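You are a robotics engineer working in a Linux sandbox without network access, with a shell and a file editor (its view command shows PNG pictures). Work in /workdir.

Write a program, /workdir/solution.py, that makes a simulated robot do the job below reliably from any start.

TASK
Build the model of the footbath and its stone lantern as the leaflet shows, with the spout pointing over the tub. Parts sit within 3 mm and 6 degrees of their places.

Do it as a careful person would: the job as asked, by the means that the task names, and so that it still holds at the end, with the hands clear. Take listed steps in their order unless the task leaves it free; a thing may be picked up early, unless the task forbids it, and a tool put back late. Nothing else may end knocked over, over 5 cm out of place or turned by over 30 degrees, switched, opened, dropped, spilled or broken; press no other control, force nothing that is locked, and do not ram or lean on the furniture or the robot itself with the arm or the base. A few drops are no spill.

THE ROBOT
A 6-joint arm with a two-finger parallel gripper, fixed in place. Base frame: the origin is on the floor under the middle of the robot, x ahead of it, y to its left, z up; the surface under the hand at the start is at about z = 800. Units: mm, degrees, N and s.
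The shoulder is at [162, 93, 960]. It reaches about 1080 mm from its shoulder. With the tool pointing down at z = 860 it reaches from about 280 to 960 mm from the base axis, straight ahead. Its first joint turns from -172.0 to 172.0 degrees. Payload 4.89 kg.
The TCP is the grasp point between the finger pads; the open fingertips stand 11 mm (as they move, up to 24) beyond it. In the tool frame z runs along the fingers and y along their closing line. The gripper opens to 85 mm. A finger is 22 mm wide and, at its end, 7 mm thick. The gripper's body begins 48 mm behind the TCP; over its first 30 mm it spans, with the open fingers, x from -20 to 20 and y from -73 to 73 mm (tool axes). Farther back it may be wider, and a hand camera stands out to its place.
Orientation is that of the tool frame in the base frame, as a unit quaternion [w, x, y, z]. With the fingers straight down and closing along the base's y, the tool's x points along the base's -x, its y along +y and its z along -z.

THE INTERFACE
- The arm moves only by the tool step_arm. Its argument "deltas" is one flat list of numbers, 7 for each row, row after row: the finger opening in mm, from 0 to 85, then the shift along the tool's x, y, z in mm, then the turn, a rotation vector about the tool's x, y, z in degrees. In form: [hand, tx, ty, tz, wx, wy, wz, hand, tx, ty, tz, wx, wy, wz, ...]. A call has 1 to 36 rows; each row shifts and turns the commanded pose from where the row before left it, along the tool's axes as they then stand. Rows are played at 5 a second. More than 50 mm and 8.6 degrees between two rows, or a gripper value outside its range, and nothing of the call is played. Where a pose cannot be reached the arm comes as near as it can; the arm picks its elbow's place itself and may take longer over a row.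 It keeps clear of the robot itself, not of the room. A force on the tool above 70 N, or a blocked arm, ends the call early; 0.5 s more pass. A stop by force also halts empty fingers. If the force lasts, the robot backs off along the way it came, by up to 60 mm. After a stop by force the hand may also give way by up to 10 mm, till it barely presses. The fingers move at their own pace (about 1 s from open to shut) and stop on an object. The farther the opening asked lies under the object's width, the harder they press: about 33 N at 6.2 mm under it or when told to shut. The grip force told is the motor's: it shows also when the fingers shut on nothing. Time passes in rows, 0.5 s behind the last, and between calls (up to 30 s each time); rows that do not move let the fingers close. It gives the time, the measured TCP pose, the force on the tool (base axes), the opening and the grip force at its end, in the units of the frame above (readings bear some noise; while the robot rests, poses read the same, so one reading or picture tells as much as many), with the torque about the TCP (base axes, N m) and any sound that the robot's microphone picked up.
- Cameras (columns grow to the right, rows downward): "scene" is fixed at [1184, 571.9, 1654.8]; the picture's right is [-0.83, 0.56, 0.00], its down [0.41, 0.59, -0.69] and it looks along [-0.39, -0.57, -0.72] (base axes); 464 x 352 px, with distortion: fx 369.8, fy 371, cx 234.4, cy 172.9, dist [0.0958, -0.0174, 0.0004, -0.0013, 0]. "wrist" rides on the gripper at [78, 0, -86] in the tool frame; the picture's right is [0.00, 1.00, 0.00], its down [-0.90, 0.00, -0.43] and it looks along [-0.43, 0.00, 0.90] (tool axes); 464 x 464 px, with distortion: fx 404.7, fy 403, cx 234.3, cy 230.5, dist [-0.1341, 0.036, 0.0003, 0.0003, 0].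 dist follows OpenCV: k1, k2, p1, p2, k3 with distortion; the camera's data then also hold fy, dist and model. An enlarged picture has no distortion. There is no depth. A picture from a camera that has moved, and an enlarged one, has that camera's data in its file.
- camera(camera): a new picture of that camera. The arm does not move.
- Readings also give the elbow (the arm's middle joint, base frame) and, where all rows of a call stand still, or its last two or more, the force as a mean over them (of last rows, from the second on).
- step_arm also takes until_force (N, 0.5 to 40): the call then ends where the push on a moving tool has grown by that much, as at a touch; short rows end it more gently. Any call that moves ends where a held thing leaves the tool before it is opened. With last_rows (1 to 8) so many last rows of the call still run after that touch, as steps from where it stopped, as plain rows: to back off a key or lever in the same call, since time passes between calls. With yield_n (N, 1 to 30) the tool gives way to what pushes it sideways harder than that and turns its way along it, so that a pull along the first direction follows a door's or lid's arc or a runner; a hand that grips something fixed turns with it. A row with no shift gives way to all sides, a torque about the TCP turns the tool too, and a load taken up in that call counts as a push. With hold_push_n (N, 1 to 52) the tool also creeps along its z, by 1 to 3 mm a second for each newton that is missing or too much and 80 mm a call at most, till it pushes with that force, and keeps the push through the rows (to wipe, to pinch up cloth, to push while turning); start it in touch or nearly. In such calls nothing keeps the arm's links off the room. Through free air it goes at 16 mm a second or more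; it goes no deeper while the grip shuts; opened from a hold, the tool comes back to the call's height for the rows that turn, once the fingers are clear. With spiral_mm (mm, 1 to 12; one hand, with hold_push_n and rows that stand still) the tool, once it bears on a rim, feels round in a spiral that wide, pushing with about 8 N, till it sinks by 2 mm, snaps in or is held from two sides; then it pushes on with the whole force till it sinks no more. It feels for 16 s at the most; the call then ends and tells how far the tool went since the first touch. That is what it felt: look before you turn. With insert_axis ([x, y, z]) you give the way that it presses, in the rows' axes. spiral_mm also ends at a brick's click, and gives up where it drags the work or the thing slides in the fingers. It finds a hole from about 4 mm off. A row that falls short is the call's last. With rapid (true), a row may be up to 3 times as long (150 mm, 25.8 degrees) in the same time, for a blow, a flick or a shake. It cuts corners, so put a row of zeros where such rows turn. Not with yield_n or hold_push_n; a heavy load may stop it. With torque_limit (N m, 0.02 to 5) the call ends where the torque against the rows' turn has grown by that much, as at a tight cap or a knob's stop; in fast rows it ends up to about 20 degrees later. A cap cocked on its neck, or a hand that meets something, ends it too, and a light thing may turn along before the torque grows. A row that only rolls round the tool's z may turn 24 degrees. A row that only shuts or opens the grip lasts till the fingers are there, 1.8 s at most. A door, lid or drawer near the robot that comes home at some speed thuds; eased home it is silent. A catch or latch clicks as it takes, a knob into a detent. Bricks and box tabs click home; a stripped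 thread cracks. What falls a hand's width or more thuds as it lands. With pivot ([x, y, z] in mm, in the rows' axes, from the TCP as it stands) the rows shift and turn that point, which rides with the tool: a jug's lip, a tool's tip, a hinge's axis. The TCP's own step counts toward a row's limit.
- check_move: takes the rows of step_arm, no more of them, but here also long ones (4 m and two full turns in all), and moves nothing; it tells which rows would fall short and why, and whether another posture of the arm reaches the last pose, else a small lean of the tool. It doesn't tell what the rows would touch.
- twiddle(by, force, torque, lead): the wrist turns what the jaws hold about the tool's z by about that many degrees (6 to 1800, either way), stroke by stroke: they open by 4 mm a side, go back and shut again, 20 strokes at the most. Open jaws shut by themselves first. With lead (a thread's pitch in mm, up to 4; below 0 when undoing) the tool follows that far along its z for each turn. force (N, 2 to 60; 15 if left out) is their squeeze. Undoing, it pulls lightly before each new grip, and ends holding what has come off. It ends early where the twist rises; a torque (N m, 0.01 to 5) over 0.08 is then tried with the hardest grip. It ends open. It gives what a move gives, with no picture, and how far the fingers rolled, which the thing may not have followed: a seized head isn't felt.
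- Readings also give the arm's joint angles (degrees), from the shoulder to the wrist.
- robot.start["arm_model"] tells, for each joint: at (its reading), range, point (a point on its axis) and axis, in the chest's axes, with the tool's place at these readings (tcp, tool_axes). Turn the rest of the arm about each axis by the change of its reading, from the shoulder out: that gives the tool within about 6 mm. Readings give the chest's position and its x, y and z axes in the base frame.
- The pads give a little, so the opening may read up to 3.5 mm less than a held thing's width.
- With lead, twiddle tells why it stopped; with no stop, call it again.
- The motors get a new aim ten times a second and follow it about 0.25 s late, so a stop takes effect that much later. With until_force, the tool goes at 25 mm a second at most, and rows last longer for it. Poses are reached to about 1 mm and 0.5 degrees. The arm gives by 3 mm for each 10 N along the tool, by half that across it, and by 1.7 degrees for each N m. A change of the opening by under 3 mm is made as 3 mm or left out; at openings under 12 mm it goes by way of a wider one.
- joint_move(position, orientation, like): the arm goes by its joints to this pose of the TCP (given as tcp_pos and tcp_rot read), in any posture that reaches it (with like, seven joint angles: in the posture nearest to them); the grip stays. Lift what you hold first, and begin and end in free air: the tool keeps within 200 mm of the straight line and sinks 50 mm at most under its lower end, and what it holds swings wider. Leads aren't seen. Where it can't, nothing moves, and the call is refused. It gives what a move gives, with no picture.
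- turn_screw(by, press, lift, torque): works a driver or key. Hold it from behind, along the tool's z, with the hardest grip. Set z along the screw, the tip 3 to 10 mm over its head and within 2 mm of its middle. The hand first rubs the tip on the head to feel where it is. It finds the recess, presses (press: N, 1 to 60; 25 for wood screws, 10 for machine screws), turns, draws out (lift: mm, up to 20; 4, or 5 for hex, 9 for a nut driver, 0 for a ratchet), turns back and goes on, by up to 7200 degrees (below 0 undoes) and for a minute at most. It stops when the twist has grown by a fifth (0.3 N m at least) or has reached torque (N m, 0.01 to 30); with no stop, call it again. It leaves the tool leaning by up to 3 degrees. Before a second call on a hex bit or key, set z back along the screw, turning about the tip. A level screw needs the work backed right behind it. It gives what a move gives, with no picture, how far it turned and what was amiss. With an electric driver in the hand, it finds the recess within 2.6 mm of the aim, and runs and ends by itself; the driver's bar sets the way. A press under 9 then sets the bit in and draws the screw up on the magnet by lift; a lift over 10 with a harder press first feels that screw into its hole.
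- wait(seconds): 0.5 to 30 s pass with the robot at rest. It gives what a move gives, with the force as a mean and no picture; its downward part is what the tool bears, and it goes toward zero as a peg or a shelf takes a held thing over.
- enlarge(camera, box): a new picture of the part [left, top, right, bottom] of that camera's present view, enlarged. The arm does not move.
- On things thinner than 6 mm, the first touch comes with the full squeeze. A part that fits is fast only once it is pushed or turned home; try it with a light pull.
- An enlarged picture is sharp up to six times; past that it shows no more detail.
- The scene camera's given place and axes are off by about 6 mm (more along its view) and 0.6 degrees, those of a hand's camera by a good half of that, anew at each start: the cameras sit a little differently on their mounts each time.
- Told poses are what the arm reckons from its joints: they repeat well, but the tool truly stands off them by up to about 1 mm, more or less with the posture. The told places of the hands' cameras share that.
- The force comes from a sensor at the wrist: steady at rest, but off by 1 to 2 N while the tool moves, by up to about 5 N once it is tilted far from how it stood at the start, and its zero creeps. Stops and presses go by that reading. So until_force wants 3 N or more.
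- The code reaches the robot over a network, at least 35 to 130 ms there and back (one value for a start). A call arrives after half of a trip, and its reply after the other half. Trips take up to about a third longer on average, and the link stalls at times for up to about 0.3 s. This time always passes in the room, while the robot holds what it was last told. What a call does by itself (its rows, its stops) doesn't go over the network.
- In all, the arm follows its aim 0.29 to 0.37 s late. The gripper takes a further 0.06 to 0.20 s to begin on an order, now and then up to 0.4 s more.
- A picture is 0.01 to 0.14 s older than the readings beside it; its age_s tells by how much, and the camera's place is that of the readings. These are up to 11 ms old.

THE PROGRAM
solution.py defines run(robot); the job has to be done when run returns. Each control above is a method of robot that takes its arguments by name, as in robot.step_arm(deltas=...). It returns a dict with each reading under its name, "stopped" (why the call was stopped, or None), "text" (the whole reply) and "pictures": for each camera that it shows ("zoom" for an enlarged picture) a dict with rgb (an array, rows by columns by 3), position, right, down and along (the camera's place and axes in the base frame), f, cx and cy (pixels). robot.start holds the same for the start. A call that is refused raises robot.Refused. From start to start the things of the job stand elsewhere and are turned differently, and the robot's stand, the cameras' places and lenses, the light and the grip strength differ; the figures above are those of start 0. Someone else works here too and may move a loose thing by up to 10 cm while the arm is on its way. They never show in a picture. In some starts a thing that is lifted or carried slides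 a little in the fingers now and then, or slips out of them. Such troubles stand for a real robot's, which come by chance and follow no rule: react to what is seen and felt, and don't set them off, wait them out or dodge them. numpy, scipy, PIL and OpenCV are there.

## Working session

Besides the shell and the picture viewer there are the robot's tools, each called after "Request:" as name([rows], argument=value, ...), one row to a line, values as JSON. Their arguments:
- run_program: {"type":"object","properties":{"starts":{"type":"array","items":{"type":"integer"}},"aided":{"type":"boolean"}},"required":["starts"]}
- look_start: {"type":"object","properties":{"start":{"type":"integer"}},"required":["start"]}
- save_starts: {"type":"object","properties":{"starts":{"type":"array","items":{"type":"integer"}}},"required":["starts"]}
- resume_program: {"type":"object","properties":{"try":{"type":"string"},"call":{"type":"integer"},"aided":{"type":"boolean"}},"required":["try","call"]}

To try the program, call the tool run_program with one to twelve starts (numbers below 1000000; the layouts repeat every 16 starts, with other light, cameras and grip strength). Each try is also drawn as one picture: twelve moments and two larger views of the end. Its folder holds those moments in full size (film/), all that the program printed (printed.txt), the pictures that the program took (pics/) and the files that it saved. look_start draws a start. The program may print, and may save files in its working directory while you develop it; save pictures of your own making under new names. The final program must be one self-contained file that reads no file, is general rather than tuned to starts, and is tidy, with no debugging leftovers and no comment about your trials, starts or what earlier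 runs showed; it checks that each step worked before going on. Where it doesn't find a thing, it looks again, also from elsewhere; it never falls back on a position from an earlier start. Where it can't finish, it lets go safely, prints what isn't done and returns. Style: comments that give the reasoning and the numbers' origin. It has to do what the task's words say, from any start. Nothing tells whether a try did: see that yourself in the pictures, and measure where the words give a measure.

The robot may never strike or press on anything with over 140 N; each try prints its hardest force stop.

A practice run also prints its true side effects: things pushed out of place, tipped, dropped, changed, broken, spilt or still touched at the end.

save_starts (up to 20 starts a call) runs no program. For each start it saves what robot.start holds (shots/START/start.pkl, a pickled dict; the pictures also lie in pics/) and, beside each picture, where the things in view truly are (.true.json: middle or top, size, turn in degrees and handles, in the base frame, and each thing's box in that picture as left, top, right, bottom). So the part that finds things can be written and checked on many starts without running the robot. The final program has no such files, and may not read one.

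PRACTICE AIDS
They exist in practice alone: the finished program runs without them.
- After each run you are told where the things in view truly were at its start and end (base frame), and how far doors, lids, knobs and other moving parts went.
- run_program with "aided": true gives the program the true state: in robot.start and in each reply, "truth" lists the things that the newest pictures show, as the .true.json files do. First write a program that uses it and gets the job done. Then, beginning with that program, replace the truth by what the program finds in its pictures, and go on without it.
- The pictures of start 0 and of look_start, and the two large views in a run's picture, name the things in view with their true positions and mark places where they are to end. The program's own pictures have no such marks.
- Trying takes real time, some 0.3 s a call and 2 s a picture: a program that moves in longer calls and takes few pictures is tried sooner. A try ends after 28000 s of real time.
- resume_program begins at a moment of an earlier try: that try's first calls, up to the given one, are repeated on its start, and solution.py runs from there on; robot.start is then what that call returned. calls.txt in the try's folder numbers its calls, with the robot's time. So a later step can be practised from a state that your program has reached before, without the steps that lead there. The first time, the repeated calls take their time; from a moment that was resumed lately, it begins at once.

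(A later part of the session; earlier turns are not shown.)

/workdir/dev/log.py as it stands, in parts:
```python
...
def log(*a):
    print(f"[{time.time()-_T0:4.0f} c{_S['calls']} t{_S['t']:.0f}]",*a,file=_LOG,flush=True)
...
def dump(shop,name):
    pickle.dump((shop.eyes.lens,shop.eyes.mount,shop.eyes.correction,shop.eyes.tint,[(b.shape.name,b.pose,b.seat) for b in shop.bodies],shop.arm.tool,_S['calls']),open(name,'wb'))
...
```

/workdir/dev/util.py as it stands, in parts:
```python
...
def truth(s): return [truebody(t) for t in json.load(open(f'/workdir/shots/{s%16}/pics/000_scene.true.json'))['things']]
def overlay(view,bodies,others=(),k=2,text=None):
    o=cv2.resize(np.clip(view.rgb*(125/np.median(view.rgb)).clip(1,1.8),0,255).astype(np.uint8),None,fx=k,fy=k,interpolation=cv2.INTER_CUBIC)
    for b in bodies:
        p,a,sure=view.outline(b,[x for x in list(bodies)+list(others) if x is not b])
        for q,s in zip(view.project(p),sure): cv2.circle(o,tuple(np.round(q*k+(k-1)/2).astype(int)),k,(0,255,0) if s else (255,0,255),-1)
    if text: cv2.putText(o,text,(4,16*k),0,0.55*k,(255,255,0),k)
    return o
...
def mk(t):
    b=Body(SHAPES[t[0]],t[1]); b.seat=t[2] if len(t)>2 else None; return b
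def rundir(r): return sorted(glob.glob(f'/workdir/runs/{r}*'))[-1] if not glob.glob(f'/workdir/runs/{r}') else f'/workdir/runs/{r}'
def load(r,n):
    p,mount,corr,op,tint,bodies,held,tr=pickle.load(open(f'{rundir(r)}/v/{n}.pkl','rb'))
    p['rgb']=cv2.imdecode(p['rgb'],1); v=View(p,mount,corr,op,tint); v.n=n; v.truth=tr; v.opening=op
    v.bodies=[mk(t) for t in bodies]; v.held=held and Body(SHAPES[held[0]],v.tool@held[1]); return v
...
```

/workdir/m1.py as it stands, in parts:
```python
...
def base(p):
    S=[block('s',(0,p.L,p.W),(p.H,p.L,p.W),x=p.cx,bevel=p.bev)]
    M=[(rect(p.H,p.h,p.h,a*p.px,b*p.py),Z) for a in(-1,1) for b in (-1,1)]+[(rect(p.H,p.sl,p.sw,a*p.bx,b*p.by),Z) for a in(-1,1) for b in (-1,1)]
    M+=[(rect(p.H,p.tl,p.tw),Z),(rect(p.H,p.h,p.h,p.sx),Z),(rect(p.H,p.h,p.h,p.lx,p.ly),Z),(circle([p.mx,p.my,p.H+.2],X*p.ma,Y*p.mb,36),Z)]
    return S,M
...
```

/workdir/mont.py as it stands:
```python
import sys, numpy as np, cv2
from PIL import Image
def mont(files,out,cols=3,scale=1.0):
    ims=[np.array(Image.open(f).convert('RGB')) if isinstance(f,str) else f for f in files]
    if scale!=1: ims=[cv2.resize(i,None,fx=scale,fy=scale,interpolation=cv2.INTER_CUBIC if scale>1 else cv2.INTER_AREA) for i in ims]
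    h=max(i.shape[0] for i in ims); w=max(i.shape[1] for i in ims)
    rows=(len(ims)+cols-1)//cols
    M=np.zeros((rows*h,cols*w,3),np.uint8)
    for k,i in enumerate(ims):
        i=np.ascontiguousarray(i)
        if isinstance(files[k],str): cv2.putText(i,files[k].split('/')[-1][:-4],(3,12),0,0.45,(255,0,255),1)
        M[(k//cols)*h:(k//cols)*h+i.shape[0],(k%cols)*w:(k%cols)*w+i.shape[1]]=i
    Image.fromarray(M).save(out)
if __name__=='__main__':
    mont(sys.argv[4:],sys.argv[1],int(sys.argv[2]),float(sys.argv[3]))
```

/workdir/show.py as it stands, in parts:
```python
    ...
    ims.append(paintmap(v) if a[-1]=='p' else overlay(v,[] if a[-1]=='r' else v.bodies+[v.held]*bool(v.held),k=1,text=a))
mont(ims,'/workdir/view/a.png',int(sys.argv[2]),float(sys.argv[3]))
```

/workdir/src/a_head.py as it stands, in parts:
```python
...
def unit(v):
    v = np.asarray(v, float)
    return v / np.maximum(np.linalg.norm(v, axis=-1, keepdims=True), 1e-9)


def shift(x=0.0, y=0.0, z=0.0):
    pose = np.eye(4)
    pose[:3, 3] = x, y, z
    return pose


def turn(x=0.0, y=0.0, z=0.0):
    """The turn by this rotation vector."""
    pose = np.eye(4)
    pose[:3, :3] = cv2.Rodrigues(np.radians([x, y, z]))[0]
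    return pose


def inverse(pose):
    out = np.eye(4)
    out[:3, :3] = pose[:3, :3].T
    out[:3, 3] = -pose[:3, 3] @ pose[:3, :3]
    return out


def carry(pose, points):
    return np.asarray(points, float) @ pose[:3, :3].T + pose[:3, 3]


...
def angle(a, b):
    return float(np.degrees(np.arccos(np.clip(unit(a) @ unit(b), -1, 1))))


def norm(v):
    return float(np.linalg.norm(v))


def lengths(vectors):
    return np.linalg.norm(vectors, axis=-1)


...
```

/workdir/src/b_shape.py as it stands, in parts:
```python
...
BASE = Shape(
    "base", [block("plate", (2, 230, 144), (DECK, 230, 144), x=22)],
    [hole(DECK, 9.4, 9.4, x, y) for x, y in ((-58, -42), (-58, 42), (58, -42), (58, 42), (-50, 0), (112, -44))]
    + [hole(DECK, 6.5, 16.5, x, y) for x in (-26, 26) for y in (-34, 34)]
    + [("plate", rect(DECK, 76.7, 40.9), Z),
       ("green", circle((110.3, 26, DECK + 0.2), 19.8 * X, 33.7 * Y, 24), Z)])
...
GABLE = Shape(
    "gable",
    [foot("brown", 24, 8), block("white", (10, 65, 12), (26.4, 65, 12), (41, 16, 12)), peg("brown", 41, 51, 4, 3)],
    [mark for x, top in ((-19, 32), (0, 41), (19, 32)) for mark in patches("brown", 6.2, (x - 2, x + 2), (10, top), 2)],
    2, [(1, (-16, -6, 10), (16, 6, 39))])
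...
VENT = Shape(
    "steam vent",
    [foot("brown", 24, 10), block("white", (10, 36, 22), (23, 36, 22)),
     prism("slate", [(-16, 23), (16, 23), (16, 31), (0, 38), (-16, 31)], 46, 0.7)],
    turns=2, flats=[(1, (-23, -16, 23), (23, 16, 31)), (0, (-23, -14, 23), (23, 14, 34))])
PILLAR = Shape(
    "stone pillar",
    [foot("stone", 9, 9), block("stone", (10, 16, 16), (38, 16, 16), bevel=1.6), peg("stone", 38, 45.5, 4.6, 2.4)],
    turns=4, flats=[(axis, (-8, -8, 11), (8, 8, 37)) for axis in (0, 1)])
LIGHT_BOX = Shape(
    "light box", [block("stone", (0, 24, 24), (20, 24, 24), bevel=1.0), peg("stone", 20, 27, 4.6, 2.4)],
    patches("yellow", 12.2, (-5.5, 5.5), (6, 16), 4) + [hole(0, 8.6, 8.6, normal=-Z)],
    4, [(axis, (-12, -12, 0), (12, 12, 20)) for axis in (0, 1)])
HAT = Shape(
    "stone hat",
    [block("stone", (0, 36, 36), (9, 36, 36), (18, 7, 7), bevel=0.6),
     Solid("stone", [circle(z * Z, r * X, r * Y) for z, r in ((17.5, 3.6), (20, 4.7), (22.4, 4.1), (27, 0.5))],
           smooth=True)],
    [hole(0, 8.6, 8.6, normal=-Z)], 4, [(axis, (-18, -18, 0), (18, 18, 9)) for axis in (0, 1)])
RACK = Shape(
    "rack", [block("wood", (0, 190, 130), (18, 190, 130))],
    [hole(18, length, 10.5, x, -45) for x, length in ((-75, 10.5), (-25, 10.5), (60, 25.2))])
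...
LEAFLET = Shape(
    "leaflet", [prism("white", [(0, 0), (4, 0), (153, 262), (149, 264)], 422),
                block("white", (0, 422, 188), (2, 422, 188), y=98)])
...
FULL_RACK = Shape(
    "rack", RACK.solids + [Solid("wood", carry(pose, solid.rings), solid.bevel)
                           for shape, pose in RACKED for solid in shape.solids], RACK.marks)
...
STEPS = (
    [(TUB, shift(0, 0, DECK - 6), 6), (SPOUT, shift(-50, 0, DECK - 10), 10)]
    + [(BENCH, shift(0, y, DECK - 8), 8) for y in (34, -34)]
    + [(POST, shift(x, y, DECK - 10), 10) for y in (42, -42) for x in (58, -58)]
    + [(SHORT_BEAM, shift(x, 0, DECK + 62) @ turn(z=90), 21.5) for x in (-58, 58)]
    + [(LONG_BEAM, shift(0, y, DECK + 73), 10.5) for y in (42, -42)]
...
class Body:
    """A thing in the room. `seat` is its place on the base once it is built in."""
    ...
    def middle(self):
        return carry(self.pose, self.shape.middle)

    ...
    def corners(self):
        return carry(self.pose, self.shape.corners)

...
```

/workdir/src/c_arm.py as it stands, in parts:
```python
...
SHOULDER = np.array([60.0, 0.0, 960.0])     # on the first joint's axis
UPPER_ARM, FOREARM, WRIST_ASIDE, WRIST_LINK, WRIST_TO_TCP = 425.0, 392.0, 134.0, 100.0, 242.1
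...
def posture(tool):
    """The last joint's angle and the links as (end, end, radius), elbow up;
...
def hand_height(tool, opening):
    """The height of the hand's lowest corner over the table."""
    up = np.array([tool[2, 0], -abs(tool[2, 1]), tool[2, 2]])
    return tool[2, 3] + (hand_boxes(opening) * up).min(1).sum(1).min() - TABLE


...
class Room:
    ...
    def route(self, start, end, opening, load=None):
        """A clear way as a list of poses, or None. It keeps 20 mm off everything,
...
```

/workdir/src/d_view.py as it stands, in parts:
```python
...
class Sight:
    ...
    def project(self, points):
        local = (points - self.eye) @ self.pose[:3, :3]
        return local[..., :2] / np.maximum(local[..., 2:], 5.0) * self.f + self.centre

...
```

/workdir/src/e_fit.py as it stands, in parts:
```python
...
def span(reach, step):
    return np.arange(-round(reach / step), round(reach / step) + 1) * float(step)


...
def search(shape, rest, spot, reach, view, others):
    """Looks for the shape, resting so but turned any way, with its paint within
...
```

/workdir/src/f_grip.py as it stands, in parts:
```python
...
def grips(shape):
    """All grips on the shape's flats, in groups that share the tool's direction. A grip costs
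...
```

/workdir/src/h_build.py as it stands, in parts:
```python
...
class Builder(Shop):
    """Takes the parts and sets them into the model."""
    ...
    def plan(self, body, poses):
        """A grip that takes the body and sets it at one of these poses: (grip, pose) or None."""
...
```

```bash
cd /workdir && export OMP_NUM_THREADS=1 OPENBLAS_NUM_THREADS=1 && grep -h 'search.* rack' runs/01[13]_start*/log.txt | sed 's/.*-> \(....\).*/\1/' | tr '\n' ' '; cat > mklayouts.py <<'E'
exec(open('dev/util.py').read())
L={}
for s in range(16):
    d='runs/008_start3' if s==3 else glob.glob(f'runs/01[13]_start{s}')[0]
    if glob.glob(d+'/state0.pkl'): B=[mk(t) for t in pickle.load(open(d+'/state0.pkl','rb'))[4]]
    else: B=load(d[5:],len(glob.glob(d+'/v/*'))).bodies
    T=truth(s); B=[b for b in B if b.shape in (BASE,LEAFLET,VENT,PILLAR,LIGHT_BOX,HAT)]
    G=[b for b in T if b.shape is GABLE]; r=G[0].pose.copy(); r[:3,3]=(G[0].pose[:3,3]+G[1].pose[:3,3])/2-8*Z
    L[s]=[(b.shape.name,b.pose,None) for b in B+T+[Body(RACK,r)]]; assert len(L[s])==23,(s,len(L[s]))
pickle.dump(L,open('layouts.pkl','wb'))
E
python3 mklayouts.py; cat > t7.py <<'E'
exec(open('dev/util.py').read())
def offline(s):
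    class R: start=pickle.load(open(f'/workdir/shots/{s}/start.pkl','rb'))
    shop=Builder(R); shop.arm.tool=shift(z=80)@shop.arm.tool
    for t in pickle.load(open('/workdir/layouts.pkl','rb'))[s]:
        b=mk(t); shop.bodies.append(b)
        if t[0] in('base','rack','leaflet'): setattr(shop,t[0],b)
    return shop
for s in sys.argv[1:]:
  shop=offline(int(s)); out=[]; T=time.time()
  for shape,seat,depth in STEPS:
    body=min((b for b in shop.bodies if b.shape is shape and b.seat is None),key=lambda b:norm(b.middle-shop.base.middle))
    t=time.time(); f=shop.plan(body,[shop.base.pose@seat@l for l in shape.likes]); t1=time.time()
    if f:
        g,goal=f; shop.arm.asked=shop.arm.opening=g.opening; h=body.pose@g.pose@shift(z=-50); r1=shop.route(h); shop.arm.tool=shift(z=50)@body.pose@g.pose
        shop.bodies.remove(body); shop.held=Body(shape,inverse(g.pose)); r2=shop.route(shift(z=50)@goal@g.pose); shop.held=None; shop.bodies.append(body); shop.arm.tool=goal@g.pose@shift(z=-50); shop.arm.roll=posture(shop.arm.tool)[0]
        lean=angle(g.pose[:3,2],-Z)
        if lean>20 or not r1 or not r2: out.append(f'{shape.name} lean {lean:.0f}'+(' NOROUTE1' if not r1 else '')+(' NOROUTE2' if not r2 else ''))
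    else:
        shop.bodies.remove(shop.leaflet); f=shop.plan(body,[shop.base.pose@seat@l for l in shape.likes]); shop.bodies.append(shop.leaflet)
        out.append(f'{shape.name} NOPLAN {body.middle[:2].round()} r{norm((body.middle-SHOULDER)[:2]):.0f} pickable={bool(shop.plan(body,[body.pose]))} w/o leaflet={bool(f)}')
    body.pose=shop.base.pose@seat; body.seat=seat
  print(s,'leaflet',shop.leaflet.corners[[3,7],:2].round().ravel(),'%.0fs'%(time.time()-T)); [print('    ',o) for o in out]
E
(python3 t7.py 0 1 2 3 4 5 6 7 > /tmp/a.txt & python3 t7.py 8 9 10 11 12 13 14 15 > /tmp/b.txt; wait); echo; cat /tmp/a.txt /tmp/b.txt
```

```text
0.66 0.64 0.59 0.63 0.62 0.47 0.47 0.42 0.47 0.41 0.43 0.44 0.44 0.43 0.22 0.37 0.71 0.71 0.69 0.67 0.46 0.49 0.47 0.47 0.45 0.45 0.43 0.44 0.38 0.42 0.43 0.39 0.71 0.56 0.46 0.48 0.43 0.44 0.58 0.62 
0 leaflet [ 425. -310.  439.  112.] 13s
     spout NOPLAN [ 921. -497.] r994 pickable=False w/o leaflet=True
     long beam NOPLAN [923. 218.] r890 pickable=False w/o leaflet=True
     stone pillar lean 8 NOROUTE2
     stone hat NOPLAN [ 928. -408.] r959 pickable=False w/o leaflet=True
1 leaflet [ 403. -205.  391.  217.] 6s
2 leaflet [ 334. -253.  328.  169.] 7s
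     spout lean 23
3 leaflet [ 343. -377.  341.   45.] 7s
     gable NOPLAN [ 711. -597.] r883 pickable=False w/o leaflet=True
     steam vent lean 30
     stone pillar NOPLAN [ 820. -692.] r1028 pickable=False w/o leaflet=True
4 leaflet [ 420. -298.  436.  124.] 6s
     spout NOPLAN [ 847. -566.] r969 pickable=False w/o leaflet=True
     long beam lean 22
5 leaflet [ 823. -584.  532. -889.] 7s
6 leaflet [ 463. -273.  468.  149.] 7s
     long beam NOPLAN [913. 267.] r894 pickable=False w/o leaflet=True
     gable NOPLAN [ 848. -472.] r919 pickable=False w/o leaflet=True
     steam vent lean 22
     stone hat lean 45
7 leaflet [ 386. -325.  432.   95.] 7s
     bench NOPLAN [ 860. -560.] r977 pickable=False w/o leaflet=True
8 leaflet [ 323. -294.  330.  128.] 10s
     steam vent NOPLAN [ 824. -447.] r885 pickable=False w/o leaflet=True
9 leaflet [ 396. -408.  434.   12.] 8s
     bench NOPLAN [ 862. -511.] r951 pickable=False w/o leaflet=True
10 leaflet [ 430. -357.  427.   65.] 8s
     stone pillar NOPLAN [ 858. -592.] r993 pickable=False w/o leaflet=True
     stone hat NOPLAN [ 867. -472.] r935 pickable=False w/o leaflet=True
11 leaflet [ 426. -250.  434.  172.] 7s
     stone pillar NOPLAN [ 931. -441.] r976 pickable=False w/o leaflet=True
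12 leaflet [ 395. -250.  376.  172.] 6s
13 leaflet [ 436. -277.  432.  145.] 7s
     long beam lean 38
14 leaflet [ 356. -245.  367.  177.] 7s
     light box lean 23
15 leaflet [  838.  -720.   555. -1034.] 7s
     roof NOPLAN [ 291. -998.] r1024 pickable=False w/o leaflet=False
```

```bash
cd /workdir && export OMP_NUM_THREADS=1 OPENBLAS_NUM_THREADS=1
cat > t8.py <<'E'
import sys; sys.argv=sys.argv[:1]
exec(open('t7.py').read())
am=pickle.load(open('shots/0/start.pkl','rb'))['arm_model']
print([(j['at'],j['range']) for j in (am['joints'] if 'joints' in am else list(am.values())[0]['joints'])])
def post2(tool,sh,wr):
    along = tool[:3, 2]; wrist = tool[:3, 3] - WRIST_TO_TCP * along; out = wrist - SHOULDER
    first = np.arctan2(out[1], out[0]) - sh*np.arcsin(WRIST_ASIDE / np.hypot(*out[:2]))
    ahead = np.array([np.cos(first), np.sin(first), 0]); aside = sh*np.array([-ahead[1], ahead[0], 0])
    link = wr*unit((along @ ahead) * Z - along[2] * ahead); knuckle = wrist - WRIST_LINK * link
    r, h = (knuckle - SHOULDER) @ ahead, knuckle[2] - SHOULDER[2]
    bend = (r * r + h * h - UPPER_ARM ** 2 - FOREARM ** 2) / (2 * UPPER_ARM * FOREARM)
    if bend>.985: return None
    second = np.arctan2(r, h) - np.arctan2(FOREARM * np.sqrt(1 - bend ** 2), UPPER_ARM + FOREARM * bend)
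    elbow = SHOULDER + UPPER_ARM * (np.sin(second) * ahead + np.cos(second) * Z); fe=knuckle - 127 * aside
    return [(SHOULDER + 138 * aside, elbow + 138 * aside), (elbow, elbow + 160 * aside),(elbow, fe)]
def dist(P,links):
    out=[]
    for a,b in links:
        o=P-a; o-=np.clip(o@(b-a)/((b-a)@(b-a)),0,1)[:,None]*(b-a); out.append(lengths(o).min())
    return min(out)
if __name__=='__main__':
 for s in range(16):
  shop=offline(s); P=carry(shop.leaflet.pose,LEAFLET.skin); P=P[P[:,2]>950]
  for b in shop.bodies:
    if b.shape.flats and norm((b.middle-SHOULDER)[:2])>860:
        res=[]
        for sh in (1,-1):
            best=(-1,0)
            for g in grips(b.shape):
                lean=angle((b.pose@g[0].pose)[:3,2],-Z)
                if lean>50: continue
                for x in g[::3]:
                    t=b.pose@x.pose; l=post2(t,sh,1)
                    if l and hand_height(t,x.width)>1.2: best=max(best,(round(dist(P,l)),-round(lean)))
            res.append(best)
        if res[0][0]<85: print(s,b.shape.name,b.middle[:2].round(),round(norm((b.middle-SHOULDER)[:2])),res)
E
python3 t8.py
```

```text
Traceback (most recent call last):
  File "/workdir/t8.py", line 4, in <module>
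    print([(j['at'],j['range']) for j in (am['joints'] if 'joints' in am else list(am.values())[0]['joints'])])
                                                                              ~~~~~~~~~~~~~~~~~~~~^^^^^^^^^^
TypeError: list indices must be integers or slices, not str
```

```bash
cd /workdir && export OMP_NUM_THREADS=1 OPENBLAS_NUM_THREADS=1 && sed -i "4s/.*/if __name__=='__main__': print([(j['at'],j['range']) for j in list(am.values())[0]] if 'at' in list(am.values())[0][0] else str(am)[:1200])/" t8.py && python3 t8.py
```

```text
Traceback (most recent call last):
  File "/workdir/t8.py", line 4, in <module>
    if __name__=='__main__': print([(j['at'],j['range']) for j in list(am.values())[0]] if 'at' in list(am.values())[0][0] else str(am)[:1200])
                                                                                           ^^^^^^^^^^^^^^^^^^^^^^^^^^^^^^^
TypeError: argument of type 'float' is not iterable
```

```bash
cd /workdir && export OMP_NUM_THREADS=1 OPENBLAS_NUM_THREADS=1 && sed -i "4s/.*/if __name__=='__main__': print(str(am)[:420])/" t8.py && python3 t8.py
```

```text
{'at': [-47.54, 6.98, 0.0, 95.62, 102.56, 89.97, -47.56], 'range': [[-170.0, 170.0], [-95.0, 112.0], [0.0, 0.0], [2.0, 164.0], [-66.0, 273.0], [-170.0, 170.0], [-175.0, 175.0]], 'point': [[60.0, 0.0, 0.0], [161.8, 93.2, 0.0], [161.8, 93.2, 0.0], [100.0, -33.4, 421.9], [358.3, -315.6, 336.4], [452.0, -229.9, 336.4], [519.5, -303.6, 236.3]], 'axis': [[0.0, 0.0, 1.0], [0.7378, 0.675, 0.0], [0.0, 0.0, 0.0], [0.7378, 0.67
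0 stone hat [ 928. -408.] 959 [(39, -45), (74, -45)]
0 spout [ 921. -497.] 994 [(49, -30), (76, -38)]
0 long beam [923. 218.] 890 [(70, -8), (46, -8)]
1 stone hat [ 807. -537.] 920 [(84, -45), (101, -22)]
1 long beam [883. 340.] 890 [(79, -22), (55, -22)]
3 steam vent [ 647. -730.] 937 [(75, -45), (85, -22)]
3 stone pillar [ 820. -692.] 1028 [(4, -37), (45, -45)]
3 gable [ 711. -597.] 883 [(59, -30), (142, -23)]
4 spout [ 847. -566.] 969 [(27, -45), (3, -30)]
6 gable [ 848. -472.] 919 [(58, -23), (80, -30)]
6 long beam [913. 267.] 894 [(57, -8), (50, -8)]
7 bench [ 860. -560.] 977 [(64, -45), (54, -30)]
8 steam vent [ 824. -447.] 885 [(64, -30), (132, -30)]
9 stone pillar [ 710. -623.] 900 [(69, -7), (100, -15)]
9 bench [ 862. -511.] 951 [(58, -30), (88, -30)]
9 spout [ 880. -267.] 862 [(83, 0), (105, -8)]
10 stone hat [ 867. -472.] 935 [(51, -15), (84, -22)]
10 stone pillar [ 858. -592.] 993 [(70, -45), (38, -37)]
10 gable [ 760. -554.] 893 [(78, -8), (112, -23)]
11 stone pillar [ 931. -441.] 976 [(64, -30), (81, -30)]
15 roof [ 291. -998.] 1024 [(-1, 0), (-1, 0)]
```

```bash
cd /workdir && export OMP_NUM_THREADS=1 OPENBLAS_NUM_THREADS=1 && cat > t9.py <<'E'
import sys; sys.argv=sys.argv[:1]
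exec(open('t7.py').read())
def topview(bodies,extra=(),text='',k=.36):
    o=np.full((int(800*k),int(1600*k),3),255,np.uint8)
    f=lambda P:np.int32(np.c_[(P[:,1]+850)*k,(P[:,0]-220)*k])
    for b in bodies: cv2.fillConvexPoly(o,cv2.convexHull(f(b.corners)),{'leaflet':(220,220,220),'rack':(220,190,140),'base':(150,150,150)}.get(b.shape.name,(60,60,160)))
    for b,c in extra: cv2.polylines(o,[cv2.convexHull(f(b.corners))],True,c,1)
    cv2.putText(o,text,(4,14),0,.45,(0,0,0)); o[-1]=0; o[:,-1]=0
    return o
if __name__=='__main__':
  ims=[]
  for s in (0,3,4,6,7,8,9,10,11):
    shop=offline(s); home=shop.leaflet.pose; ex=[]; txt=f'{s}: '
    for shape,seat,depth in STEPS:
        body=min((b for b in shop.bodies if b.shape is shape and b.seat is None),key=lambda b:norm(b.middle-shop.base.middle))
        if norm((body.middle-SHOULDER)[:2])>860:
            for d in sorted(span(420,30),key=abs):
                if d and (d>0)!=(body.middle[1]<0): continue
                shop.leaflet.pose=shift(*shop.base.pose[:3,0]*d)@home
                if shop.plan(body,[shop.base.pose@seat@l for l in shape.likes]):
                    if d: ex+=[(Body(LEAFLET,shop.leaflet.pose),(255,0,0)),(Body(shape,body.pose),(255,0,0))]; txt+=f'{shape.name} {d:.0f}; '
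                    break
            shop.leaflet.pose=home
        body.pose=shop.base.pose@seat; body.seat=seat
    ims.append(topview(offline(s).bodies,ex,txt))
  mont(ims,'view/a.png',3,1)
E
time python3 t9.py
```

```text
real	0m51.191s
user	0m50.301s
sys	0m0.356s
```

View /workdir/view/a.png

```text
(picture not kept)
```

```bash
cd /workdir && export OMP_NUM_THREADS=1 OPENBLAS_NUM_THREADS=1
grep -h 'search.* rack' runs/013_start{2,11}/log.txt | cut -c1-130 | sed -n '1,2p;11,12p'; cat > t10.py <<'E'
exec(open('dev/util.py').read())
import re
ims=[]
for r in ('013_start2','013_start11','013_start7'):
    l=[l for l in open(rundir(r)+'/log.txt') if ' rack ' in l and re.search(r'-> 0\.[4-9]',l)][0]
    n=int(re.search(r'search v(\d+)',l)[1]); x=np.array(re.findall(r'rack \[([^\]]*)\]',l)[1].split(),float); yaw=float(re.search(r'yaw (\S+)',l)[1])
    v=load(r,n); b=Body(FULL_RACK,shift(*x)@turn(z=yaw)); c=(v.project(b.middle)*2).astype(int).clip(280,648)
    ims.append(overlay(v,[b],k=2)[c[1]-280:c[1]+280,c[0]-280:c[0]+280])
mont(ims,'view/a.png',3,1)
E
python3 t10.py
```

```text
[  47 c17 t19]   search v11 rack [ 686. -393.] 70 -> 0.46 rack [ 711.88 -380.83  799.76] yaw 91.2 up [0. 0. 1.] 16.1s
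[  87 c40 t49]   search v28 rack [ 687. -371.] 70 -> 0.49 rack [ 715.59 -388.19  799.66] yaw 90.3 up [-0.  0.  1.] 5.4s
[ 248 c141 t240]   search v83 rack [ 725. -400.] 70 -> 0.43 rack [ 716.96 -389.89  799.88] yaw 90.7 up [0. 0. 1.] 3.2s
[ 275 c159 t276]   search v92 rack [ 677. -379.] 70 -> 0.39 rack [ 714.78 -386.46  799.9 ] yaw 88.9 up [-0. -0.  1.] 3.8s
```

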